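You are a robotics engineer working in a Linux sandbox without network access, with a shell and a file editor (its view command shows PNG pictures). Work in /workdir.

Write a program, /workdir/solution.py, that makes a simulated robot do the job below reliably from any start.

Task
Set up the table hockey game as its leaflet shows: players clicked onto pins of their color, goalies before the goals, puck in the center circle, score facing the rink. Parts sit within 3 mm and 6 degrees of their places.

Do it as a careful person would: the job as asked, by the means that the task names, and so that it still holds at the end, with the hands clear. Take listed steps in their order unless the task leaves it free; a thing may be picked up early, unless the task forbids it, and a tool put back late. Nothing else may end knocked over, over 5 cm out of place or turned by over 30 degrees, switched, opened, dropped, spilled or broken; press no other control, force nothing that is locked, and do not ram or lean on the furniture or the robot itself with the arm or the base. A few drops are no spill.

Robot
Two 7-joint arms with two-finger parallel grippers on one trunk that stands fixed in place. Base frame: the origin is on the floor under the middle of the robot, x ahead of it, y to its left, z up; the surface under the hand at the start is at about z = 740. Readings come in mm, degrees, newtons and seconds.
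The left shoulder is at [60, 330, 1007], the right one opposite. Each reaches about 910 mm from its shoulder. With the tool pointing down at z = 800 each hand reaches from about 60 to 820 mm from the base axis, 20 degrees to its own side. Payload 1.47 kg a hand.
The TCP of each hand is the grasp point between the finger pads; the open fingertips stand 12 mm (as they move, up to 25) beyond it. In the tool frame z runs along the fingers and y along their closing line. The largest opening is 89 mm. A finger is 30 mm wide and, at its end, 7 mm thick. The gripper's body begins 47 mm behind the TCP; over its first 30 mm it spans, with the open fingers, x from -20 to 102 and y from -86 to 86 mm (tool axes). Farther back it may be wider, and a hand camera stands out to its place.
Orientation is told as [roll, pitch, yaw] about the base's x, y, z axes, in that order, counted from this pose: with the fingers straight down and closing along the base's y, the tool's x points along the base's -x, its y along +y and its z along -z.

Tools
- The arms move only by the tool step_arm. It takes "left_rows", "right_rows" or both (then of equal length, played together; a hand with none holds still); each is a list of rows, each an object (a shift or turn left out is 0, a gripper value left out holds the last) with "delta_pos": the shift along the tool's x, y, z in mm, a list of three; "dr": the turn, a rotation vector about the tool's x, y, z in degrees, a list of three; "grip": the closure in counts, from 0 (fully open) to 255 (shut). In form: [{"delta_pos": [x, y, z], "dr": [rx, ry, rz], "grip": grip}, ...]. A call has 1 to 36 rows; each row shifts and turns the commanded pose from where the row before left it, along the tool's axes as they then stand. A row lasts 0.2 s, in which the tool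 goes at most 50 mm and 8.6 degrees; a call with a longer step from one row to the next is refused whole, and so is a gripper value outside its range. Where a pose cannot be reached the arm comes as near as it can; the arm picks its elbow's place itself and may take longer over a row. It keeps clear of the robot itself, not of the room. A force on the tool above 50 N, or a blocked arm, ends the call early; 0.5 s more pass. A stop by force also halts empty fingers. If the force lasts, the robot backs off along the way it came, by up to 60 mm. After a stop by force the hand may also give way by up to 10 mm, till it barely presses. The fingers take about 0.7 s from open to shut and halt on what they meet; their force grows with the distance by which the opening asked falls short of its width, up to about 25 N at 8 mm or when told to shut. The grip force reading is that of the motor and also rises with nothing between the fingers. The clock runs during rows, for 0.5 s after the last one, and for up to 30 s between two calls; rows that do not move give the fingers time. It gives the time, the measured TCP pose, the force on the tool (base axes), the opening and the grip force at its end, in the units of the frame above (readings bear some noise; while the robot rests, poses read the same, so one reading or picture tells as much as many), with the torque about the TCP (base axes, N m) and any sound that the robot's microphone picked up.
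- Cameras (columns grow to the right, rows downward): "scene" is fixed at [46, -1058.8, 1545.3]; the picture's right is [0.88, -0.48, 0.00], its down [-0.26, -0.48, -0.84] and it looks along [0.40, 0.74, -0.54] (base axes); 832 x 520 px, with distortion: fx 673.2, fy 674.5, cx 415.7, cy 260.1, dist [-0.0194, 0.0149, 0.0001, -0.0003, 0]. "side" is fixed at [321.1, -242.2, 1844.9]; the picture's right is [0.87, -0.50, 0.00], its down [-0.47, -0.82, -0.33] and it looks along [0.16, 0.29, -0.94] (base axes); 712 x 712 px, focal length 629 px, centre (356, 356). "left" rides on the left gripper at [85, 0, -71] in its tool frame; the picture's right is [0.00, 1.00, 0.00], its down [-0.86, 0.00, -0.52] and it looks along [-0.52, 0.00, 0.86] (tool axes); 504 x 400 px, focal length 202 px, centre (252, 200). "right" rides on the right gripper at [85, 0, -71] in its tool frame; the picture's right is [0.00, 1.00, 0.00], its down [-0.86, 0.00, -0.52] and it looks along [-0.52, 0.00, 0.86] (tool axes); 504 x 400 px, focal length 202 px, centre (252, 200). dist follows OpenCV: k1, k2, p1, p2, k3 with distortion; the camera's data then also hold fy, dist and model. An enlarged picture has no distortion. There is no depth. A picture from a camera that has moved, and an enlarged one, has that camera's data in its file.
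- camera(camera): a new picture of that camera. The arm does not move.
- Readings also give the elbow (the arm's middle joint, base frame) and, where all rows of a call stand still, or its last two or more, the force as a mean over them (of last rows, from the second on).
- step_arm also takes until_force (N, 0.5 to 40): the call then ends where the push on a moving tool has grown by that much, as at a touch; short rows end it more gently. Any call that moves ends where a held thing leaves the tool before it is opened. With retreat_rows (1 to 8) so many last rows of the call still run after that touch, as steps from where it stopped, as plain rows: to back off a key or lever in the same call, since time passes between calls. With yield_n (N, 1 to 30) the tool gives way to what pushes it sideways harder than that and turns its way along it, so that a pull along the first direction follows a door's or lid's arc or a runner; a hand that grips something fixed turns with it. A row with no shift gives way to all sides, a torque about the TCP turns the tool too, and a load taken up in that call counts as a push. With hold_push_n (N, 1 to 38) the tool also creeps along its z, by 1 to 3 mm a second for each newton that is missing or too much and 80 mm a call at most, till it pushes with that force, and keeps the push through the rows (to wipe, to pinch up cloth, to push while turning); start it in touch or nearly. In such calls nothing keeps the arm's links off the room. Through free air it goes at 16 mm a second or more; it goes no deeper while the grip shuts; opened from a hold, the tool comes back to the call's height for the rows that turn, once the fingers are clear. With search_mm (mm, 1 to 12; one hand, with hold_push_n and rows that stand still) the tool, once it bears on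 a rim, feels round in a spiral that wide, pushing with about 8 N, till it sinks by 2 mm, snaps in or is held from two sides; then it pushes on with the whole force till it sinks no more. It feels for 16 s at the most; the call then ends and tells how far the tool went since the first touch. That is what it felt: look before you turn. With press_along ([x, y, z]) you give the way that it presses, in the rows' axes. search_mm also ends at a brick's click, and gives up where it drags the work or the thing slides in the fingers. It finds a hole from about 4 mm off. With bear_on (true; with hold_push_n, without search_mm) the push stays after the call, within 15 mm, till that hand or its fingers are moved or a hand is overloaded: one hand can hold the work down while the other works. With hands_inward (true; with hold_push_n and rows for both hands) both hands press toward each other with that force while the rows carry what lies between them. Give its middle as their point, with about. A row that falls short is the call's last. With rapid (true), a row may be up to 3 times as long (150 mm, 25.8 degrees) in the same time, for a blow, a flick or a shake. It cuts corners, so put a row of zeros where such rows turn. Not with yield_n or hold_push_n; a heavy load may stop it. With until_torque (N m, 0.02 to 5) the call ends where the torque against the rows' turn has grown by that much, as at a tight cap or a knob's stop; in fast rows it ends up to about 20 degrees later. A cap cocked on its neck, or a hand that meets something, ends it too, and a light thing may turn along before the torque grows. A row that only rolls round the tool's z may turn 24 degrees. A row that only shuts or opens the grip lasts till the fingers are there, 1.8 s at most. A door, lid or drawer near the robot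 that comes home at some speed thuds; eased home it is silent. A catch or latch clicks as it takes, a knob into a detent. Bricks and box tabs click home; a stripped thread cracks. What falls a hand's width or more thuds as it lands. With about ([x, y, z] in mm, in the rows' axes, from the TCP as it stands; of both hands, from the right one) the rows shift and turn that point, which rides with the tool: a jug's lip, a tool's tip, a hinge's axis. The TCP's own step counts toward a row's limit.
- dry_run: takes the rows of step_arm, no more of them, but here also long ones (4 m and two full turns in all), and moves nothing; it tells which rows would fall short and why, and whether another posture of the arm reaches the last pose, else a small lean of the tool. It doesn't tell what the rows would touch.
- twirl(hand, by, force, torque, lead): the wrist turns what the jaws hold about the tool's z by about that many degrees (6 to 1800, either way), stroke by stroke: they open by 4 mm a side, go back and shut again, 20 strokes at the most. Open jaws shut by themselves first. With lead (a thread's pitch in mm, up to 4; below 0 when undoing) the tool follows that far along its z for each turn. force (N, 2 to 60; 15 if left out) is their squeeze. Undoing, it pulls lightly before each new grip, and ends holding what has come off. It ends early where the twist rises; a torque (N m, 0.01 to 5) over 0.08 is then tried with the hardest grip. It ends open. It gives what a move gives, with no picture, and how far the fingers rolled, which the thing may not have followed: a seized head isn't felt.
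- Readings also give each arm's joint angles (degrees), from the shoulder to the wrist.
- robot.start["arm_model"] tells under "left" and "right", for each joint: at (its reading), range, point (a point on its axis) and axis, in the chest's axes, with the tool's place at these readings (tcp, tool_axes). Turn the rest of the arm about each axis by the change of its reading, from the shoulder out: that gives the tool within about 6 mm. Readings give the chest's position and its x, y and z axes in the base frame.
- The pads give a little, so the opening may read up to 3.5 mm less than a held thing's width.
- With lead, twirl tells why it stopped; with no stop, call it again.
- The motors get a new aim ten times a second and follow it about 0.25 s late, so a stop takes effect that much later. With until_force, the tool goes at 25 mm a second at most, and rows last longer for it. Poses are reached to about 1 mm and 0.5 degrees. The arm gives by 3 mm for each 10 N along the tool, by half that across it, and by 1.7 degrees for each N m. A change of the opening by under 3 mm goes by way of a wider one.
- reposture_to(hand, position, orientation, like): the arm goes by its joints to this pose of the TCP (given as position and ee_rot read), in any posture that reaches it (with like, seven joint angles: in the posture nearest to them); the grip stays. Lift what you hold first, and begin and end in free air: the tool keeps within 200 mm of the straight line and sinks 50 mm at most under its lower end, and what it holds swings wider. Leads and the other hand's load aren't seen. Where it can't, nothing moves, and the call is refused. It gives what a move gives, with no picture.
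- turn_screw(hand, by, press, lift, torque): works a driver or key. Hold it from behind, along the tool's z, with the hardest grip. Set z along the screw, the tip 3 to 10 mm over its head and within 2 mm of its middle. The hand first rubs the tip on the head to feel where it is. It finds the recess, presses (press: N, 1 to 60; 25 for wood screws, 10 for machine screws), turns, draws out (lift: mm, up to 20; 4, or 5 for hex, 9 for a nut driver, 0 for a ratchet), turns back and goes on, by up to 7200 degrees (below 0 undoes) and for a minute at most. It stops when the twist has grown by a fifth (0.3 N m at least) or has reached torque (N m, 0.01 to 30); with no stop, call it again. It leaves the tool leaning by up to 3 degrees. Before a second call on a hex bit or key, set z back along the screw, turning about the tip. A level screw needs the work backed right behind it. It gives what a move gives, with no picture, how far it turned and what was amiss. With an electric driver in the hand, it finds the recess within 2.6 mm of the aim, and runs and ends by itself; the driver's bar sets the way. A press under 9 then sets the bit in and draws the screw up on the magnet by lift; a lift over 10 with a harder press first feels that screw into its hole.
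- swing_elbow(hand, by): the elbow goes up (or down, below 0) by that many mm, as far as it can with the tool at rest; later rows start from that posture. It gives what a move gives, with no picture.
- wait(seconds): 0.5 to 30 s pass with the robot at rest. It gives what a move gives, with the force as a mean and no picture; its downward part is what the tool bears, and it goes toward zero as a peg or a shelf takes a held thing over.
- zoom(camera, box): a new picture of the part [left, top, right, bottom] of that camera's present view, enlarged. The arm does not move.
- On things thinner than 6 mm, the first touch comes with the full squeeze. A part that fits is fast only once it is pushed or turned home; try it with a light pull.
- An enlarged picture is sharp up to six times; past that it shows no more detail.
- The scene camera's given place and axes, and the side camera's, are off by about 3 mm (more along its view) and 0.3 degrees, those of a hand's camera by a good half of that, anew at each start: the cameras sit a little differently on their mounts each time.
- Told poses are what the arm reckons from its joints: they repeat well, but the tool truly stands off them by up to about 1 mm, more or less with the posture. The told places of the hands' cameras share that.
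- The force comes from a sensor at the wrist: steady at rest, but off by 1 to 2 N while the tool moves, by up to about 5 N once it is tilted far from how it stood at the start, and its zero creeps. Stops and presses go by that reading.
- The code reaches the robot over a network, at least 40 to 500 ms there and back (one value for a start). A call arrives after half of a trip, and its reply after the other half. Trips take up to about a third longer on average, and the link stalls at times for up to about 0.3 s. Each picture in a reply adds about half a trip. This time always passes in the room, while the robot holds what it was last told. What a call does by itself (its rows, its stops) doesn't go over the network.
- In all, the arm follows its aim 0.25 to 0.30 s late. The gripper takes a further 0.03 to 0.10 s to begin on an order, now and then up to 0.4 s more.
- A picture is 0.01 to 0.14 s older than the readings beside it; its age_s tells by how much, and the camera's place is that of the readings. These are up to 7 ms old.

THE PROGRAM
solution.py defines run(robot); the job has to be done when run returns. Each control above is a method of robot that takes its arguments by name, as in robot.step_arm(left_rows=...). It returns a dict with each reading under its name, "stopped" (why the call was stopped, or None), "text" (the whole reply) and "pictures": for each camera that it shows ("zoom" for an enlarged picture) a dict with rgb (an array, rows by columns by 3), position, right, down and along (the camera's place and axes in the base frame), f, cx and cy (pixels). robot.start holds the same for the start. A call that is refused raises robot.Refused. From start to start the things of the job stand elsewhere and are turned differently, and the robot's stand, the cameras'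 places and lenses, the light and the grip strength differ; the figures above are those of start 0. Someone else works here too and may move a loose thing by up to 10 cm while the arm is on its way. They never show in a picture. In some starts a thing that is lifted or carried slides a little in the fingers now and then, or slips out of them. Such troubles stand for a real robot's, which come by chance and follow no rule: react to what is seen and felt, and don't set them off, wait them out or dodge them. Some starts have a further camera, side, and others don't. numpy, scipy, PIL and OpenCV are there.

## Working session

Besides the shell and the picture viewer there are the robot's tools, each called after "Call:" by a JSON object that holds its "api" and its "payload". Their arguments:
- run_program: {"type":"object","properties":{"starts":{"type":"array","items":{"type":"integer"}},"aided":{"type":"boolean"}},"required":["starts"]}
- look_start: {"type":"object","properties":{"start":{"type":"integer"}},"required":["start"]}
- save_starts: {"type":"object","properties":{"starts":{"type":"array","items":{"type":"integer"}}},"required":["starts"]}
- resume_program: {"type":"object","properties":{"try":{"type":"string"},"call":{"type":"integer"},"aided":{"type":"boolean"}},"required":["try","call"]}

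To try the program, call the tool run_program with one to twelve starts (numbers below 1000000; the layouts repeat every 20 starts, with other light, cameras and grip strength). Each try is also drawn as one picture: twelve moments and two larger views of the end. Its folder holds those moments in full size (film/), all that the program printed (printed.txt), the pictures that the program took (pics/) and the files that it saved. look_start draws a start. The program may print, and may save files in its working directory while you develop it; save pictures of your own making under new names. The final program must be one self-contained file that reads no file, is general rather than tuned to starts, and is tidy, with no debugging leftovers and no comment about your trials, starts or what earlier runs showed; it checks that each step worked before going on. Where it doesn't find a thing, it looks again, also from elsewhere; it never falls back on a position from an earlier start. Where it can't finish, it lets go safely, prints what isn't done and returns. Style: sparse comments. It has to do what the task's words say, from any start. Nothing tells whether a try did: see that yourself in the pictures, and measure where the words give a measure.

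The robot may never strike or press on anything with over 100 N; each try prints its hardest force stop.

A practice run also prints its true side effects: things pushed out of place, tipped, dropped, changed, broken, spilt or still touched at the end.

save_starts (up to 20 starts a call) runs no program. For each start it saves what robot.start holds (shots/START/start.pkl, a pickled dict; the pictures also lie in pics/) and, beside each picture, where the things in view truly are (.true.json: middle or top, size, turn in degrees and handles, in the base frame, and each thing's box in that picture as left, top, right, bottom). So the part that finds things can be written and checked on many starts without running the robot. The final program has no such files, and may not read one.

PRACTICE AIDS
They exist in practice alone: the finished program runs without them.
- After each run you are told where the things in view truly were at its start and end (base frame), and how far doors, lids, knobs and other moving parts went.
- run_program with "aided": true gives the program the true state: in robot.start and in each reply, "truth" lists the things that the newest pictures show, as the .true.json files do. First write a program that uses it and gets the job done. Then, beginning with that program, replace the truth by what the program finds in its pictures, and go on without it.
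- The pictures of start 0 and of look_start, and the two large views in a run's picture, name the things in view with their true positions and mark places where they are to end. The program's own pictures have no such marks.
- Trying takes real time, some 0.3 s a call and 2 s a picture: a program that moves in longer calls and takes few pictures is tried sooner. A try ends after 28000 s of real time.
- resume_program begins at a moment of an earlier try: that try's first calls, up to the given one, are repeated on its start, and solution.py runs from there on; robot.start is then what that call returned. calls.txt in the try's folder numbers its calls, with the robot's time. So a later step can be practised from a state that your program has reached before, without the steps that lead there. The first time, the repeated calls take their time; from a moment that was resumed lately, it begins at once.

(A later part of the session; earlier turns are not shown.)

```bash
cd /workdir; cat src/10_geom.py src/20_solids.py src/30_view.py
```

```text
"""Sets up the table hockey game in the order of its leaflet.

Parts are found in the hand cameras' pictures by fitting the outlines of small solid models.
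Lengths are in mm, angles in degrees, poses are 4x4 matrices in the base frame.
"""
import math
import re
from collections import namedtuple
from functools import cache, lru_cache
from itertools import chain, islice, product

import cv2
import numpy as np
from scipy import ndimage
from scipy.optimize import linear_sum_assignment
from scipy.spatial import Delaunay, cKDTree
from scipy.spatial.transform import Rotation

TABLE = 740.0
X, Y, Z = np.eye(3)
inv = np.linalg.inv
norm = np.linalg.norm


# ---------------------------------------------------------------- geometry

def unit(v):
    return v / (norm(v, axis=-1, keepdims=True) + 1e-12)


def wrap(angle):
    return (angle + 180) % 360 - 180


def turn(vector):
    return Rotation.from_rotvec(vector, degrees=True).as_matrix()


def turn_of(R):
    return Rotation.from_matrix(R).as_rotvec(degrees=True)


def frame(position=(0, 0, 0), R=np.eye(3)):
    T = np.eye(4)
    T[:3, :3], T[:3, 3] = R, position
    return T


def upright(x, y, z, yaw=0.0):
    return frame((x, y, z), turn(Z * yaw))


def shifted(T, shift):
    return frame(T[:3, 3] + shift, T[:3, :3])


def nudged(T, step):
    """Shifts a pose by step[:3] and turns it about its own origin by step[3:]."""
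    return frame(T[:3, 3] + step[:3], turn(step[3:]) @ T[:3, :3])


def offset(A, B):
    return np.r_[A[:3, 3] - B[:3, 3], turn_of(A[:3, :3] @ B[:3, :3].T)]


def apply(T, points):
    return np.asarray(points, float) @ T[:3, :3].T + T[:3, 3]


def heading(v):
    return math.degrees(math.atan2(v[1], v[0]))


def lean(T):
    return math.degrees(math.acos(np.clip(T[2, 2], -1, 1)))


def grid(*axes):
    return np.stack(np.meshgrid(*axes, indexing='ij'), -1)


# ---------------------------------------------------------------- solid models

BALL, ROD, BOX = range(3)


def ball(paint, centre, radii):
    return [(BALL, paint, np.array(centre, float), np.diag(np.ones(3) * radii))]


def box(paint, low, high):
    low, high = np.array(low, float), np.array(high, float)
    return [(BOX, paint, (low + high) / 2, np.diag(abs(high - low) / 2))]


def rod(paint, a, b, radii, shape=ROD):
    a, b = np.array(a, float), np.array(b, float)
    along = unit(b - a)
    u = unit(np.cross(Y if abs(along[1]) < 0.9 else Z, along))
    ru, rv = np.ones(2) * radii
    return [(shape, paint, (a + b) / 2, np.c_[u * ru, np.cross(along, u) * rv, (b - a) / 2])]


def disc(paint, x, y, low, high, radius):
    return rod(paint, (x, y, low), (x, y, high), radius)


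def limb(paint, joints, radius):
    return sum([ball(paint, p, radius) for p in joints]
               + [rod(paint, a, b, radius) for a, b in zip(joints, joints[1:])], [])


class Model:
    """A body made of stretched unit balls, rods and boxes, each with its paint."""

    def __init__(self, solids, step=1.5):
        self.shape, self.paint, self.centre, self.axes = map(np.array, zip(*solids))
        self.to_unit = inv(self.axes)
        seeds = []
        for i, (shape, size) in enumerate(zip(self.shape, norm(self.axes, axis=1))):
            def spread(length):
                n = int(np.clip(length / step, 2, 48))
                return (np.arange(n) + 0.5) / n * 2 - 1
            ring = np.pi * spread(2 * np.pi * size[0])
            if shape == BALL:
                seeds += [(i, 1, math.cos(a), math.sin(a), 0, 0, 0, 0) for a in ring]
            elif shape == ROD:
                for end in (-1, 1) if size[2] > 0.2 else (1,):
                    seeds += [(i, 0, math.cos(a), math.sin(a), end, -math.sin(a), math.cos(a), 0) for a in ring]
                    seeds += [(i, 2, end, 0, h, 0, 0, 1) for h in spread(2 * size[2]) if size[2] > 0.2]
            else:
                for k, a, b in product(range(3), (-1, 1), (-1, 1)):
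                    seeds += [(i, 0, *np.roll((h, a, b), k), *np.roll(X, k)) for h in spread(2 * size[k])
                              if size[k] > 0.6]
        seeds = np.array(seeds)
        self.owner, self.sort = seeds[:, :2].T.astype(int)
        self.seed, self.tangent = seeds[:, 2:5], seeds[:, 5:]

    def cast(self, eye, rays):
        """Distance to the first solid along each ray, and its index (-1 for none)."""
        depth = np.full((len(self.shape), len(rays)), np.inf, np.float32)
        origins = np.einsum('kij,kj->ki', self.to_unit, eye - self.centre)[..., None]
        with np.errstate(all='ignore'):
            for shape in set(self.shape):
                k = self.shape == shape
                o, d = origins[k], self.to_unit[k] @ rays.T
                n = (3, 2, 0)[shape]
                near, far = 0.0, np.inf
                if n:
                    a, b = (d[:, :n] ** 2).sum(1), (d[:, :n] * o[:, :n]).sum(1)
                    root = np.sqrt(b * b - a * ((o[:, :n] ** 2).sum(1) - 1))
                    near, far = (-b - root) / a, (-b + root) / a
                for j in range(n, 3):
                    mid, half = -o[:, j] / d[:, j], 1 / abs(d[:, j])
                    near, far = np.maximum(near, mid - half), np.minimum(far, mid + half)
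                depth[k] = np.where((near < far) & (near > 0), near, np.inf)
        first = depth.min(0)
        return first, np.where(np.isfinite(first), depth.argmin(0), -1)

    def outline(self, eye):
        """Points where one paint ends as seen from the eye: point, outward normal, paint, paint beyond."""
        i, point, tangent = self.owner, self.seed.copy(), self.tangent.copy()
        e = np.einsum('kij,kj->ki', self.to_unit, eye - self.centre)[i]
        k = self.sort == 1
        far = np.maximum(norm(e[k], axis=1, keepdims=True), 1.001)
        u = unit(np.cross(e[k], (0.31, 0.95, 0.04)))
        v = np.cross(unit(e[k]), u)
        c, s = point[k, :1], point[k, 1:2]
        point[k] = e[k] / far ** 2 + np.sqrt(1 - far ** -2) * (c * u + s * v)
        tangent[k] = c * v - s * u
        k = self.sort == 2
        a = np.arctan2(e[k, 1], e[k, 0]) + point[k, 0] * np.arccos(1 / np.maximum(norm(e[k, :2], axis=1), 1))
        point[k, 0], point[k, 1] = np.cos(a), np.sin(a)
        point = self.centre[i] + np.einsum('nij,nj->ni', self.axes[i], point)
        normal = unit(np.cross(np.einsum('nij,nj->ni', self.axes[i], tangent), point - eye))
        depth, hit = self.cast(eye, unit(np.r_[point - 0.25 * normal, point + 0.25 * normal] - eye))
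        depth, hit = depth.reshape(2, -1), hit.reshape(2, -1)
        flip = hit[0] != i
        own, other = np.where(flip, hit[::-1], hit)
        paint = np.r_[self.paint, ['']]
        keep = (own == i) & (paint[other] != paint[i]) & \
               (np.where(flip, depth[0], depth[1]) > norm(point - eye, axis=1) - 1.5)
        normal[flip] *= -1
        return point[keep], normal[keep], paint[i[keep]]

    def cloud(self, step):
        """Points on the surface, about a step apart."""
        clouds = []
        for shape, centre, axes in zip(self.shape, self.centre, self.axes):
            u = grid(*[np.linspace(-1, 1, 2 + int(2 * s / step)) for s in norm(axes, axis=0)]).reshape(-1, 3)
            u = u[abs(u).max(1) == 1]
            n = (3, 2, 1)[shape]
            u[:, :n] /= np.maximum(norm(u[:, :n], axis=1, keepdims=True), 1)
            clouds.append(centre + u @ axes.T)
        return np.concatenate(clouds)

    def distance(self, points):
        """How far each point is from the boxes round the solids; below 0 inside."""
        size = norm(self.axes, axis=1)[..., None]
        out = (abs(self.to_unit @ (points.T - self.centre[..., None])) - 1) * size
        return (norm(np.maximum(out, 0), axis=1) + np.minimum(out.max(1), 0)).min(0)


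# ---------------------------------------------------------------- pictures

# hue, its tolerance, and the saturation range, in the plane of log(R/G) and log(B/G)
PAINTS = {'orange': (-50, 20, 0.8, 9), 'wood': (-57, 18, 0.3, 0.95), 'purple': (50, 26, 0.33, 9),
          'red': (-3, 18, 0.5, 9), 'blue': (128, 26, 0.3, 9), 'green': (-103, 16, 0.55, 9),
          'yellow': (-88, 14, 0.45, 9)}
LENS = frame((85, 0, -71.35), np.c_[(0, 1, 0), (-0.8558, 0, -0.5173), (-0.5173, 0, 0.8558)])


def ramp(value, low, high):
    return np.clip((value - low) / (high - low), 0, 1)


def sample(image, uv):
    """Bilinear values of an image at any array of pixel places."""
    flat = np.zeros((-(-uv[..., 0].size // 512) * 512 or 512, 2), np.float32)
    flat[:uv[..., 0].size] = uv.reshape(-1, 2)
    out = cv2.remap(image, flat.reshape(-1, 512, 2), None, cv2.INTER_LINEAR, borderMode=cv2.BORDER_REPLICATE)
    return out.reshape(len(flat), -1)[:uv[..., 0].size].reshape(uv.shape[:-1] + image.shape[2:])


class Camera:
    """What has been learnt about a hand camera: the error of its mount, and its colour cast."""

    def __init__(self):
        self.mount = np.zeros(6)
        self.tint = np.zeros(2)


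class View:
    def __init__(self, picture, camera, tool=None, hand=None):
        self.rgb = picture['rgb']
        self.told = frame(picture['position'], np.c_[picture['right'], picture['down'], picture['along']])
        self.f, self.middle = picture['f'], np.array([picture['cx'], picture['cy']]) - 0.5
        self.camera, self.tool, self.hand = camera, tool, hand
        self.clear = None
        self.align()

    def align(self):
        self.pose = self.told @ nudged(np.eye(4), self.camera.mount)
        self.eye = self.pose[:3, 3]

    def project(self, points):
        local = (points - self.eye) @ self.pose[:3, :3]
        return self.middle + self.f * local[..., :2] / np.maximum(local[..., 2:], 1e-3)

    def rays(self, uv):
        return unit(np.concatenate([(uv - self.middle) / self.f, np.ones_like(uv[..., :1])], -1) @ self.pose[:3, :3].T)

    def inside(self, uv, border=2):
        return ((uv > border) & (uv < np.array(self.rgb.shape[1::-1]) - 1 - border)).all(-1)

    def sees(self, points):
        """Whether points lie in the picture and clear of the hand."""
        uv = self.project(points)
        if self.clear is None:
            rays = self.rays(grid(np.arange(4, 504, 8.0), np.arange(4, 400, 8.0)).reshape(-1, 2))
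            hit = self.hand.cast(apply(inv(self.tool), self.eye), rays @ self.tool[:3, :3])[1]
            self.clear = cv2.erode(np.float32(hit < 0).reshape(63, 50).T, None)
        return self.inside(uv) & (sample(self.clear, (uv - 4) / 8) > 0.5)

    def chroma(self):
        r, g, b = np.log(cv2.GaussianBlur(np.float32(self.rgb), (0, 0), 0.8) + 3).transpose(2, 0, 1)
        return r - g - np.float32(self.camera.tint[0]), b - g - np.float32(self.camera.tint[1])

    @lru_cache(45)
    def map(self, paint):
        """An image that is higher by about 1 on that paint than beside it."""
        if paint not in PAINTS:
            grey = np.float32((np.minimum if paint == 'white' else np.maximum).reduce(cv2.split(self.rgb)))
            return np.log2(cv2.GaussianBlur(grey, (0, 0), 0.6) + 4) * (-2.6 if paint == 'black' else 2.6)
        hue, spread, low, high = PAINTS[paint]
        strength, angle = cv2.cartToPolar(*self.chroma(), angleInDegrees=True)
        found = np.exp(-0.5 * np.square(np.square(wrap(angle - hue) / spread)))
        return found * ramp(strength, 0.65 * low, 1.2 * low) * ramp(-strength, -1.2 * high, -0.85 * high)

    def contrast(self, paints, inner, outer):
        """How well each pair of pixel places shows its paint ending between them (-1 to 1)."""
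        result = np.zeros(inner.shape[:-1], np.float32)
        for paint in set(paints):
            k = paints == paint
            step = sample(self.map(paint), inner[k]) - sample(self.map(paint), outer[k])
            result[k] = np.clip(abs(step) if paint == 'steel' else step, -1, 1)
        return result

    def outline(self, model, pose, others=()):
        """The model's visible outline: points in its own frame, pixel places, pixel normals, paints."""
        point, normal, paint = model.outline(apply(inv(pose), self.eye))
        world = apply(pose, point)
        uv = self.project(world)
        keep = self.inside(uv) & (paint != 'none')
        blockers = list(others) + ([(self.hand, self.tool)] if self.hand else [])
        for blocker, place in blockers:
            eye, local = apply(inv(place), self.eye), apply(inv(place), world[keep])
            keep[keep] = blocker.cast(eye, unit(local - eye))[0] > norm(local - eye, axis=1) - 1
        across = self.project(apply(pose, point[keep] + normal[keep])) - uv[keep]
        # the picture is not square to off-axis rays, so the normal is taken from the projected tangent
        along = self.project(world[keep] + np.cross(normal[keep] @ pose[:3, :3].T, unit(world[keep] - self.eye))) - uv[keep]
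        normal = unit(along[:, ::-1] * (1, -1))
        scale = (normal * across).sum(1, keepdims=True)
        return point[keep], uv[keep], normal * np.sign(scale), abs(scale[:, 0]), paint[keep]

    def edges(self, model, pose, reach, others=()):
        """Seeks the true edge within reach mm of each outline point."""
        point, uv, normal, scale, paint = self.outline(model, pose, others)
        if not len(point):
            return None
        span = np.maximum(reach * scale, 2.0)[:, None]
        steps = np.linspace(-1, 1, 25) * span

        def at(shift):
            return uv[:, None] + (steps + shift)[..., None] * normal[:, None]
        side = np.clip(0.45 * scale, 1.2, 3.0)[:, None]
        slope = norm(np.subtract(*sample(np.float32(self.rgb), np.array([at(0.8), at(-0.8)]))), axis=-1)
        fits = np.maximum(self.contrast(paint, at(-side), at(side)), 0) * self.inside(at(0))
        merit = fits * slope * np.exp(-0.9 * (steps / span) ** 2)
        rows, best = np.arange(len(point)), merit.argmax(1)
        near = np.clip(best[:, None] + (-1, 0, 1), 0, 24)
        bump = (fits * slope)[rows[:, None], near] ** 2 + 1e-9
        found = (steps[rows[:, None], near] * bump).sum(1) / bump.sum(1)
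        weight = fits[rows, best] * ramp(slope[rows, best], 1.5, 6) * (best > 0) * (best < 24)
        return point, uv + found[:, None] * normal, normal / scale[:, None], weight


def solve(misses, weights, start, prior, tolerance):
    """Robust least squares about zero with prior deviations; misses(x) is in mm."""
    x = start.copy()
    for _ in range(3):
        r = misses(x)
        J = np.stack([(misses(x + 0.01 * e) - r) / 0.01 for e in np.eye(len(x))], 1)
        w = weights / (1 + (r / tolerance) ** 2) ** 2
        x -= np.linalg.solve(J.T @ (J * w[:, None]) + np.diag(prior ** -2.0), J.T @ (w * r) + x / prior ** 2)
    return x


def fit(model, pose, views, prior, reaches=(3, 1.5, 0.8), others=(), pivot=None):
    """Fits a pose to the edges in the views. The prior's six deviations are in the pivot's frame.

    Returns the pose and the share of the outline that was found in place.
    """
    pivot = frame(pose[:3, 3]) if pivot is None else pivot
    rest, prior = inv(pivot) @ pose, np.array(prior, float) + 1e-3
    x = np.zeros(6)

    def placed(x):
        return pivot @ nudged(np.eye(4), x) @ rest

    def misses(x):
        T = placed(x)
        return np.concatenate([((v.project(apply(T, p)) - uv) * n).sum(1) for v, (p, uv, n, _) in seen])
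    for reach in reaches:
        seen = [(v, e) for v in views if (e := v.edges(model, placed(x), reach, others))]
        if not seen:
            return pose, 0.0
        weights = np.concatenate([e[3] for _, e in seen])
        x = solve(misses, weights * 600 * len(seen) / max(len(weights), 60), x, prior, 0.6 * reach)
    return placed(x), float(np.mean(weights * (abs(misses(x)) < max(0.7, 0.6 * reaches[-1]))))


def match(model, poses, views, radius=0, step=1, others=()):
    """The best of some poses, each tried at level shifts up to radius. Returns its score and the pose."""
    ticks = np.arange(-radius, radius + 0.01, step)
    shifts = grid(ticks, ticks, [0.0]).reshape(-1, 3)
    best = -1.0, poses[0]
    for pose in poses:
        total, count = np.zeros(len(shifts)), 0
        for view in views:
            point, _, normal, scale, paint = view.outline(model, pose, others)
            if len(point):
                uv = view.project(apply(pose, point)[:, None] + shifts)
                out = (normal * np.maximum(max(0.7 * step, 1) * scale, 1.2)[:, None])[:, None]
                total += view.contrast(paint, uv - out, uv + out).sum(0)
                count += len(point)
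        score = total / max(count, 0.06 * len(model.owner))
        if score.max() > best[0]:
            best = float(score.max()), shifted(pose, shifts[score.argmax()])
    return best


def agreement(model, pose, views, others=()):
    """How well the views show the outline (up to 1), and the sum of the evidence for it."""
    sums = np.zeros((2, 2))
    for view in views:
        _, uv, normal, scale, paint = view.outline(model, pose, others)
        out = normal * np.maximum(scale, 1.2)[:, None]
        weights = np.sqrt(balance(normal)) * [paint == paint, paint == model.paint[0]]
        sums += [weights @ view.contrast(paint, uv - out, uv + out), weights.sum(1)]
    whole, main = sums[0] / np.maximum(sums[1], (6, 2))
    return min(whole, 1.5 * main), sums[0, 0] - 0.25 * sums[1, 0]


def balance(normals):
    """Weights that let the short sides of an outline count like the long ones."""
    return 1 / ((normals[:, :2] @ normals[:, :2].T > 0.8).sum(1) + 1)


def edge_plan(views, cells, paint, top, bottom):
    """For each cell of a level grid and each of twelve headings: how well the views show a wall of
    that paint facing that way, and whether they look there. From behind its top shows, else its foot."""
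    def facing(x, y):
        return np.cos(headings) * np.float32(x) + np.sin(headings) * np.float32(y)
    headings = np.radians(np.arange(0, 360, 30, np.float32))[:, None, None]
    total, weight = sums = np.zeros((2, 12) + cells.shape[:2], np.float32)
    for view in views:
        rough = view.inside(view.project(cells[::8, ::8] + Z * bottom), -40)
        if not rough.any():
            continue
        part = tuple(slice(max(8 * k.min() - 8, 0), 8 * k.max() + 8) for k in np.nonzero(rough))
        behind = facing(*(cells[part] - view.eye).transpose(2, 0, 1)[:2]) > 0
        for height, side in ((top, behind), (bottom, ~behind)):
            spots = cells[part] + Z * height
            fall = facing(*np.gradient(-2 * sample(view.map(paint), view.project(spots))))
            trust = side * np.float32(view.sees(spots) * unit(spots - view.eye)[..., 2] ** 4)
            total[:, part[0], part[1]] += trust * fall.clip(-1, 1, out=fall)
            weight[:, part[0], part[1]] += trust
    sums /= weight + 0.03
    return sums


def seek(model, rest, views, centre, radius, turns, cell):
    """Sweeps a model's outline over a square of the table; rest is its pose at x = y = yaw = 0.

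    Returns the poses of the local peaks, best first.
    """
    point, normal, paint = model.outline(apply(inv(rest), Z * 9000))
    normal = normal @ rest[:3, :3].T
    shares = np.cumsum(balance(normal) * (paint != 'none'))
    probes = np.searchsorted(shares, (np.arange(72) + 0.5) / 72 * shares[-1])
    point, normal, paint = apply(rest, point[probes]), normal[probes], paint[probes]
    below = apply(inv(rest), Z * -9000)
    depth, hit = model.cast(below, unit(apply(inv(rest), point - 0.3 * normal) - below))
    foot = np.where((hit >= 0) & (model.paint[hit] == paint), depth - 9000, point[:, 2])
    rise = max(4 * cell, np.ptp(point[:, 2]) / 12)
    walls = list(zip(paint, *(rest[2, 3] + np.round((z - rest[2, 3]) / rise) * rise for z in (point[:, 2], foot))))
    size = norm(point[:, :2], axis=1).max()
    pad, half = int(size / cell) + 2, int(radius / cell)
    ticks = np.arange(-half - pad, half + pad + 1) * cell
    cells = grid(centre[0] + ticks, centre[1] + ticks, [0.0])[:, :, 0]
    yaws = np.linspace(0, turns, 1 + int(math.radians(turns) * size / cell / 2), endpoint=False)
    span = 2 * half + 1
    sums = np.zeros((len(yaws), 2, span, span), np.float32)
    for wall in sorted(set(walls)):
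        plan = edge_plan(views, cells, *wall)
        for total, yaw in zip(sums, yaws):
            for k in (k for k in range(len(walls)) if walls[k] == wall):
                i, j = np.round(turn(Z * yaw) @ point[k] / cell)[:2].astype(int) + pad
                total += plan[:, round((heading(normal[k]) + yaw) / 30) % 12, i:i + span, j:j + span]
    for total, weight in sums:
        total /= 0.8 * weight + 0.2 * len(walls)
    best = sums[:, 0].max(0)
    peaks = np.argwhere((best == ndimage.maximum_filter(best, int(24 / cell) | 1)) & (best > 0.05))
    return [upright(*cells[i + pad, j + pad], yaws[sums[:, 0, i, j].argmax()]) @ rest
            for i, j in sorted(peaks, key=lambda p: -best[tuple(p)])]
```

```bash
cd /workdir; for f in dev/hook.py dev/sum.py dev/tr.sh dev/tt.py dev/f1.py dev/p3.py dev/p2.py dev/lib.py dev/ed.py dev/build.py; do echo "#### $f"; cat $f; done
```

```text
#### dev/hook.py
import pickle,time,traceback,sys
np.set_printoptions(precision=1,suppress=True,linewidth=200)
def show(T): return f'{T[:3,3].round(1)} yaw {heading(T[:3,0]):.1f} lean {lean(T):.1f}'
LOG={'views':[],'fits':[],'truth':[],'scenes':[]}
TR=open('trace.txt','w'); NCALL=[0]; NOW=[0]; JOB=[None]
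def tr(*a): print(f'{NCALL[0]:4d} {NOW[0]:6.1f}',*a,file=TR,flush=True)
def caller(k=2): return sys._getframe(k).f_code.co_name
class Spy:
    def __init__(s,r): s.r=r; s.start=r.start; s.Refused=r.Refused
    def __getattr__(s,n):
        f=getattr(s.r,n)
        def g(**k):
            r=f(**k); NCALL[0]+=1; NOW[0]=r.get('t',NOW[0])
            odd=[l for l in r['text'].split('\n') if not re.match(r'(t:|left_|right_|chest|(left|right) joints allow|stops so far)',l) and l.strip()]
            if n!='zoom' and (odd or n!='step_arm'):
                a=JOB[0].arms[0].side
                tr('   ',n,{x:y for x,y in k.items() if 'rows' not in x and x not in('like','position','orientation','press_along')},r.get(a+'_position'),r.get(a+'_contact_force'),r.get(a+'_grip_width'),' / '.join(odd).replace('the force on the tool changed by as much as was asked; the commanded pose now lies on the row\'s line, as far along as the tool','FORCE')[:260])
            A=JOB[0] and JOB[0].arms[0]
            if A and A.load and n=='step_arm' and abs(r[A.side+'_grip_width']-A.opening)>1.5 and not any('grip' in w for w in k[A.side+'_rows']): tr('  OPENING',A.opening,r[A.side+'_grip_width'],r[A.side+'_position'])
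            if r.get('truth'): LOG['truth'].append((NCALL[0],len(LOG['views']),r['truth']))
            return r
        return g
_zoom=Arm.zoom
def zoom(self,corners):
    v=_zoom(self,corners); v.n=len(LOG['views'])
    LOG['views'].append(dict(png=cv2.imencode('.png',v.rgb.astype('u1'))[1],position=v.told[:3,3],right=v.told[:3,0],down=v.told[:3,1],along=v.told[:3,2],f=v.f,cx=v.middle[0]+.5,cy=v.middle[1]+.5,tool=v.tool,side=self.side,w=self.opening,call=NCALL[0],by=[f.name for f in traceback.extract_stack()[-5:-1]]))
    LOG[self.side]=self.camera.__dict__
    return v
Arm.zoom=zoom
def name_of(model): return next((k.name for k in (RINK,*PARTS) if k.model is model),'?')
_fit=fit
def fit(model,pose,views,prior,reaches=(3,1.5,.8),others=(),pivot=None):
    r=_fit(model,pose,views,prior,reaches,others,pivot); c=caller()
    if c!='recognise':
        P=frame(pose[:3,3]) if pivot is None else pivot; d=offset(inv(P)@r[0]@inv(pose)@P,np.eye(4))
        tr('  fit',c,name_of(model),'v',views[0].n,d,f'{r[1]:.2f}'); LOG['fits'].append((c,name_of(model),views[0].n,pose,r[0],r[1]))
    return r
_rec=recognise
def recognise(kinds,guess,views,others=(),turns=None):
    r=_rec(kinds,guess,views,others,turns); c=caller()
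    if c!='find':
        tr('  rec',c,r[1] and r[1].kind.name,'v',views[0].n,r[1] and offset(r[1].pose,guess)[[0,1,5]],f'{r[0]:.2f}')
        if r[1]: LOG['fits'].append((c,r[1].kind.name,views[0].n,guess,r[1].pose,r[0]))
    return r
_nm=next_move
def next_move(*a):
    t0=time.process_time(); m=_nm(*a)
    if m.arm:
        G=m.grip.entry; tr('MOVE',m.thing.kind.name,m.arm.side,f'cost {m.cost:.1f} from',show(m.thing.pose),'to',show(m.target),'depth',m.place.depth,'grip',G[:3,3],f'spin {heading(G[:3,1])-90:.0f} tilt {180-lean(G):.0f} w {m.grip.width:.1f}',m.openings,f'{time.process_time()-t0:.0f}s')
    else: tr('NO MOVE')
    return m
def spy(cls,n,after):
    f=getattr(cls,n)
    def g(self,*a,**k):
        t0=time.process_time(); r=f(self,*a,**k); after(self,r,time.process_time()-t0,*a); return r
    setattr(cls,n,g)
def _found(s,r,dt,*a):
    LOG['scenes'].append((NCALL[0],[(t.kind.name,t.pose) for t in s.things])); LOG['rink']=s.rink.pose
    tr('FOUND',len(s.things),'lacking',[k.name for k in s.lacking(*STOCK)],f'{dt:.0f}s')
spy(Scene,'find',_found)
spy(Arm,'grip',lambda s,r,dt,o:o==0 and tr('  width',s.opening,'J',s.joints.round().astype(int),f'drift {s.drift():.0f}'))
spy(Job,'seat',lambda s,r,dt,arm,place,tool:tr('  seat',r,offset(arm.pose,tool)[:3],arm.opening))
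spy(Job,'slot_in',lambda s,r,dt,arm,place,tool:tr('  seat',r,offset(arm.pose,tool)[:3],arm.opening))
spy(Job,'level',lambda s,r,dt,arm,*a:tr('  level',r,inv(arm.held)[:3,3]))
_fr=Job.follow_rink
def follow_rink(s,v):
    o=s.scene.rink.pose; _fr(s,v)
    if s.scene.rink.pose is not o: tr('SETBACK RINK MOVED',offset(s.scene.rink.pose,o))
Job.follow_rink=follow_rink
_sb=Setback.__init__
def _init(s,why,*a): _sb(s,why,*a); tr('SETBACK',why,a)
Setback.__init__=_init
_ji=Job.__init__
def _jinit(s,r): JOB[0]=s; _ji(s,r)
Job.__init__=_jinit
_run=run
def run(robot):
    try: _run(Spy(robot))
    except SystemExit as e: print('EXIT',e)
    finally:
        pickle.dump(LOG,open('out.pkl','wb')); tr('END',f'cpu {time.process_time():.0f}s')
#### dev/sum.py
import re,sys
for r in sys.argv[1:]:
    print('==',r); line=''
    for l in open(f'/workdir/runs/{r}/trace.txt'):
        n=l[:4].strip(); t=l[12:].strip(); f=lambda s:re.sub(r'\s+',' ',re.sub(r'\[ +','[',s))
        if t.startswith('MOVE'):
            m=re.match(r'MOVE (.*) (left|right) cost (\S+).*depth (\S+).*spin (\S+) tilt (\S+)',t); print(line); line=f"{n} {m[1].replace('purple ','p').replace('orange ','o')[:6]} {m[2][0]} c{m[3]} t{m[6]}{'*'*(m[4]=="0")}"
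        elif t.startswith('rec confirm'): line+=' see'+f(t[t.index('['):]) if '[' in t else ' seeNone'
        elif t.startswith('width'): line+=' w'+t.split()[1]+' d'+t.split()[-1]
        elif t.startswith('fit measure_load'): line+=' H'+f(t[t.index('['):])
        elif t.startswith('fit measure_rink'): v=t[t.index('[')+1:].split(); line+=f' R({v[0]},{v[1]})'
        elif t.startswith('fit verify'): v=t[t.index('[')+1:].replace(']',' ').split(); line+=f' V({v[0]},{v[1]},{v[5]}) {v[6]}'
        elif 'search_mm' in t: m=re.search(r'touch: (\[.*?\])',t); line+=' SEARCH'+(m[1] if m else '')
        elif "'until_force': 18" in t: line+=' PRESS'
        elif t.startswith('seat'): line+=' ok' if 'True' in t else ' NOSEAT'+f(t[10:])
        elif t.startswith(("OPENING","SETBACK",'NO MOVE','FOUND','END')): line+=' '+t[:60]
        elif t.startswith(('step_arm','reposture')) and 'FORCE' not in t and int(n)>5: line+=' !'+(t[t.rindex(']')+6:][:90] if t[0]=='s' else 'repose')
    print(line)
#### dev/tr.sh
#!/bin/bash
# tr.sh run from to
awk -v a=$2 -v b=$3 '$1>=a && $1<=b' /workdir/runs/$1/trace.txt | sed -E "s/stopped in row [0-9]+ \((left|right) hand\): //; s/the (left|right) tool went since the//; s/; the commanded pose is now the measured one//; s/ +/ /g; s/step_arm //; s/'//g" | cut -c1-${4:-210}
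#### dev/tt.py
import pickle,sys
L=pickle.load(open(f'/workdir/runs/{sys.argv[1]}/out.pkl','rb')); last={}
for c,v,t in L['truth']:
    for i,x in enumerate(t):
        if sys.argv[2] in x['name']:
            s=(*[int(a) for a in x['centre']],x['yaw'],x['tilt'])
            if int(sys.argv[3])<=c<=int(sys.argv[4]) and s not in last.get('seen',[]): print(c,x['name'][-6:],*s,end=' | ')
            last.setdefault('now',[]).append(s)
    last['seen']=last.get('seen',[])[-6:]+last.pop('now',[])
print()
#### dev/f1.py
exec(open('/workdir/dev/lib.py').read())
K={k.name:k for k in (RINK,*PARTS,*HELD_BY.values())}
def pics(r,sel,n=3,k=1,out='/workdir/my/t.png'):
    o=load(r); V=views(o); ims=[]
    for i in sel:
        items=[(K[f[1]].model,f[4]) for f in o['fits'] if f[2]==i and f[1] in K and f[0]!='refresh']
        im=np.ascontiguousarray(draw(V[i],items,k,gain=1.2)); cv2.putText(im,str(i),(4,16),0,.6,(0,255,0),2); ims.append(im)
    sheet(ims,n,out)
if __name__=='__main__':
    pics(sys.argv[1],list(map(int,sys.argv[2:])),min(3,len(sys.argv)-2))
#### dev/p3.py
"""offline planner over logged scenes: p3.py noise run..."""
exec(open('/workdir/dev/lib.py').read())
K={k.name:k for k in (RINK,LEAFLET,WALL,GLASS,POST_HOLDER,SCREEN_HOLDER,GOAL,PUCK,SCREEN,POST,BOARD,*FIGURES)}
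class Rb:
    start=pickle.load(open('/workdir/shots/0/start.pkl','rb'))
def scene_of(r,seed=0):
    f=f'/workdir/dev/scenes/{r}.pkl'
    if not os.path.exists(f): os.makedirs('/workdir/dev/scenes',exist_ok=True); pickle.dump(load(r)['scenes'][0][1],open(f,'wb'))
    L=[(K[k],p) for k,p in pickle.load(open(f,'rb'))]; g=np.random.default_rng(seed)
    S=Scene(L[0][1]); S.things+=[Thing(k,nudged(p,g.normal(size=6)*(.8,.8,0,0,0,1.5)*(seed>0))) for k,p in L[1:]]
    S.ground+=[t.middle() for t in S.things if t.kind not in (*DOUBT,WALL)]
    return S
def plan(r,seed,stop=False):
    S=scene_of(r,seed); arms=[Arm(Rb,s) for s in SIDES]; t0=time.time(); out=[]; n=0
    for step in leaflet_steps(S.rink.pose):
        for _ in range(10+3*len(step)):
            places=[p for p in step if all(t.place is not p for t in S.things)]; things=[t for t in S.all(*{p.kind for p in places}) if not t.place]
            if not things: break
            m=next_move(S,arms,things,places); n+=1
            if not m.arm:
                out.append('FAIL '+str([(t.kind.name,t.pose[:2,3].round().tolist(),round(heading(t.pose[:2,0]))) for t in things]))
                if stop: return S,arms,things,places
                break
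            if arms[0] is not m.arm: arms.reverse()
            if m.cost>4.5 or not m.place.final or m.thing.place: out.append(f"{m.thing.kind.name.split()[-1][:6]}{m.arm.side[0]}{m.cost:.0f}{'*'*(not m.place.final)}{'H'*(not m.grip.firm)}{'R'*bool(m.thing.place)}")
            m.thing.pose=m.target; m.thing.place=m.place if m.place.final else None
    print(int(r.split('start')[1])%20,seed,S.rink.pose[:2,3].round(),len(S.things),n,f'{time.time()-t0:.0f}s',' '.join(out),flush=True)
if __name__=='__main__':
    for r in sys.argv[2:]:
        for seed in map(int,sys.argv[1].split(',')): plan(r,seed)
#### dev/p2.py
__name__='x'; exec(open('/workdir/dev/p1.py').read())
def why(S,t,pose,arms,taking=True,n=3):
    P=Planner(S,arms,t); out=[]
    for g,a in product(grips(t.kind),arms):
        T=pose@g.pose; sl=min(a.slack(T),a.slack(shifted(T,Z*45)))
        if sl<-60: continue
        r,o=P.room.opening(T,g.width,(8,5,3) if taking else (5,3.5,2))
        b=min((hand(o).distance(apply(inv(T),x.cloud())).min()-DOUBT.get(x.kind,0),x.kind.name) for x in S.things if x is not t)
        sw,tw=swing_and_twist(g.pose)
        out.append((min(sl/5,r-2),f'{a.side[0]} spin{tw:.0f} p{np.dot(sw,-g.pose[:3,1]*-1):.0f} w{g.width:.0f} slack{sl:.0f} room{r:.1f} {b[1]}'))
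    print('   ',' | '.join(s for _,s in sorted(out,reverse=True)[:n]))
def near(S,xy): return min(S.things[1:],key=lambda t:norm(t.pose[:2,3]-xy))
if len(sys.argv)>1:
  arms=[Arm(Rb,s) for s in SIDES]
  for a in sys.argv[1:]:
    n,x,y=map(int,a.split(',')); S=layout(n); t=near(S,(x,y)); steps=leaflet_steps(S.rink.pose)
    k=[i for i,st in enumerate(steps) if any(p.kind is t.kind for p in st)][0]
    for st in steps[:k]:
        th=S.all(*{p.kind for p in st})
        for p in st:
            c=[x for x in th if x.kind is p.kind]
            if c: c[0].pose=p.pose; th.remove(c[0])
    print(n,t.kind.name,show(t.pose),'rel',(t.pose-S.rink.pose)[:2,3].round()); why(S,t,t.pose,arms)
    if t.kind not in FIGURES:
        for p in steps[k]: why(S,t,p.pose,arms,False,2)
#### dev/lib.py
import glob,pickle,json,sys,time,os
for _f in sorted(glob.glob('/workdir/src/[0-9]*.py')):
    exec(compile(open(_f).read(),_f,'exec'),globals())
np.set_printoptions(precision=2,suppress=True,linewidth=200)
def load(r): return pickle.load(open(f'/workdir/runs/{r}/out.pkl','rb'))
COL={'orange':(255,255,0),'purple':(0,255,0),'wood':(0,255,255),'black':(255,0,255),'white':(255,0,0),'red':(0,255,255),'blue':(255,255,0),'green':(255,0,0),'steel':(0,255,0),'yellow':(255,0,0)}
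def draw(v,items,k=1,rot=True,gain=1.0):
    im=cv2.resize(np.clip(v.rgb*gain,0,255).astype('u1'),None,fx=k,fy=k,interpolation=cv2.INTER_CUBIC)
    for m,T in items:
        p,uv,n,s,pa=v.outline(m,T)
        for q,c in zip(uv,pa):
            x,y=np.round((q+.5)*k-.5).astype(int); im[y:y+1+(k>1),x:x+1+(k>1)]=COL.get(c,(255,255,255))
    return im[::-1,::-1] if rot else im
def sheet(ims,n=4,name='/workdir/my/t.png'):
    ims=list(ims)
    while len(ims)%n: ims.append(ims[0]*0)
    cv2.imwrite(name,np.vstack([np.hstack(ims[j:j+n]) for j in range(0,len(ims),n)])[...,::-1])
def show(T): return f'{T[:3,3].round(2)} yaw {heading(T[:3,0]):.2f} lean {lean(T):.2f}'
def refine(build,P,free,groups,reaches=(2,1.2,.8,.6),pp=(3,3,3,3,3,5),cams=(),sig=1.5,verbose=True):
    """build(P)->solids; groups: list of [pose,views]; free: names in P"""
    P={k:np.array(v,float) for k,v in P.items()}
    idx=[(k,j) for k in free for j in range(P[k].size)]
    n=len(idx); x=np.zeros(n+6*len(groups)+6*len(cams)); m0=[c.mount.copy() for c in cams]
    prior=np.r_[np.full(n,sig),np.tile(np.array(pp)+1e-3,len(groups)),np.tile([2,2,3,.25,.25,.25],len(cams))]
    def par(x):
        Q={k:v.copy() for k,v in P.items()}
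        for (k,j),d in zip(idx,x): Q[k].flat[j]+=d
        return Q
    def setc(x):
        for i,c in enumerate(cams): c.mount=m0[i]+x[n+6*len(groups)+6*i:][:6]
        for g in groups:
            for v in g[1]: v.align()
    for reach in reaches:
        setc(x); M=Model(build(par(x)),P.get('step',1.0)); seen=[]
        for gi,(T,views) in enumerate(groups):
            T=nudged(T,x[n+6*gi:][:6])
            for v in views:
                e=v.edges(M,T,reach)
                if not e: continue
                u=np.einsum('kij,nkj->nki',M.to_unit,e[0][:,None]-M.centre)
                r=np.where(M.shape==BALL,norm(u,axis=2),np.where(M.shape==ROD,np.maximum(norm(u[...,:2],axis=2),abs(u[...,2])),abs(u).max(2)))
                o=abs(r-1).argmin(1)
                seen.append((gi,v,o,u[np.arange(len(o)),o],e))
        def misses(x):
            setc(x); S=build(par(x)); c=np.array([s[2] for s in S]); A=np.array([s[3] for s in S])
            return np.concatenate([((v.project(apply(nudged(groups[gi][0],x[n+6*gi:][:6]),c[o]+np.einsum('nij,nj->ni',A[o],u)))-e[1])*e[2]).sum(1) for gi,v,o,u,e in seen])
        w=np.concatenate([s[4][3] for s in seen])
        x=solve(misses,w*3,x,prior,.6*reach); r=misses(x)
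        if verbose: print('reach',reach,'n',len(r),'rms',np.sqrt(np.average(np.minimum(r*r,1),weights=w)).round(3),'w',w.mean().round(2))
    for gi,g in enumerate(groups): g[0]=nudged(g[0],x[n+6*gi:][:6])
    Q=par(x)
    if verbose:
        for k in free: print(k,Q[k].round(2).tolist())
        for g in groups: print(show(g[0]))
        for c in cams: print('mount',c.mount)
    return Q
def V_(d,cam=None):
    if cam is None:
        cam=Camera(); cam.mount=d['mount']; cam.tint=d['tint']
    v=View(d,cam); T=d.get('tool'); v.tool=T if isinstance(T,np.ndarray) else v.told@inv(LENS); v.hand=Model(hand_solids(d.get('w',88.7)),50)
    return v
def truth(s):
    T={}
    for f in glob.glob(f'/workdir/shots/{s%20}/pics/*.true.json'):
        for t in json.load(open(f))['things']: T[(t['name'],tuple(t['centre']))]=t
    return list(T.values())
def views(o):
    cams={}
    for s in SIDES:
        cams[s]=Camera(); cams[s].__dict__.update(o.get(s,{}))
    out=[]
    for d in o['views']:
        d=dict(d,rgb=cv2.imdecode(d['png'],1)); v=V_(d,cams[d['side']]); v.by=d['by']; v.side=d['side']; v.n=len(out); out.append(v)
    return out
#### dev/ed.py
def sub(p,*pairs):
    p='/workdir/'+p; s=open(p).read()
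    for a,b in zip(pairs[::2],pairs[1::2]):
        assert s.count(a)==1,(p,a,s.count(a)); s=s.replace(a,b)
    open(p,'w').write(s)
def between(p,a,b,new):
    p='/workdir/'+p; s=open(p).read(); i=s.index(a); j=s.index(b,i) if b else len(s); open(p,'w').write(s[:i]+new+s[j:])
#### dev/build.py
import glob,sys
src=''.join(open(f).read() for f in sorted(glob.glob('/workdir/src/[0-9]*.py')))
for f in sys.argv[1:]: src+='\n\n'+open(f).read()
open('/workdir/solution.py','w').write(src.rstrip()+'\n')
compile(src,'s','exec'); print(src.count('\n'),'lines')
```

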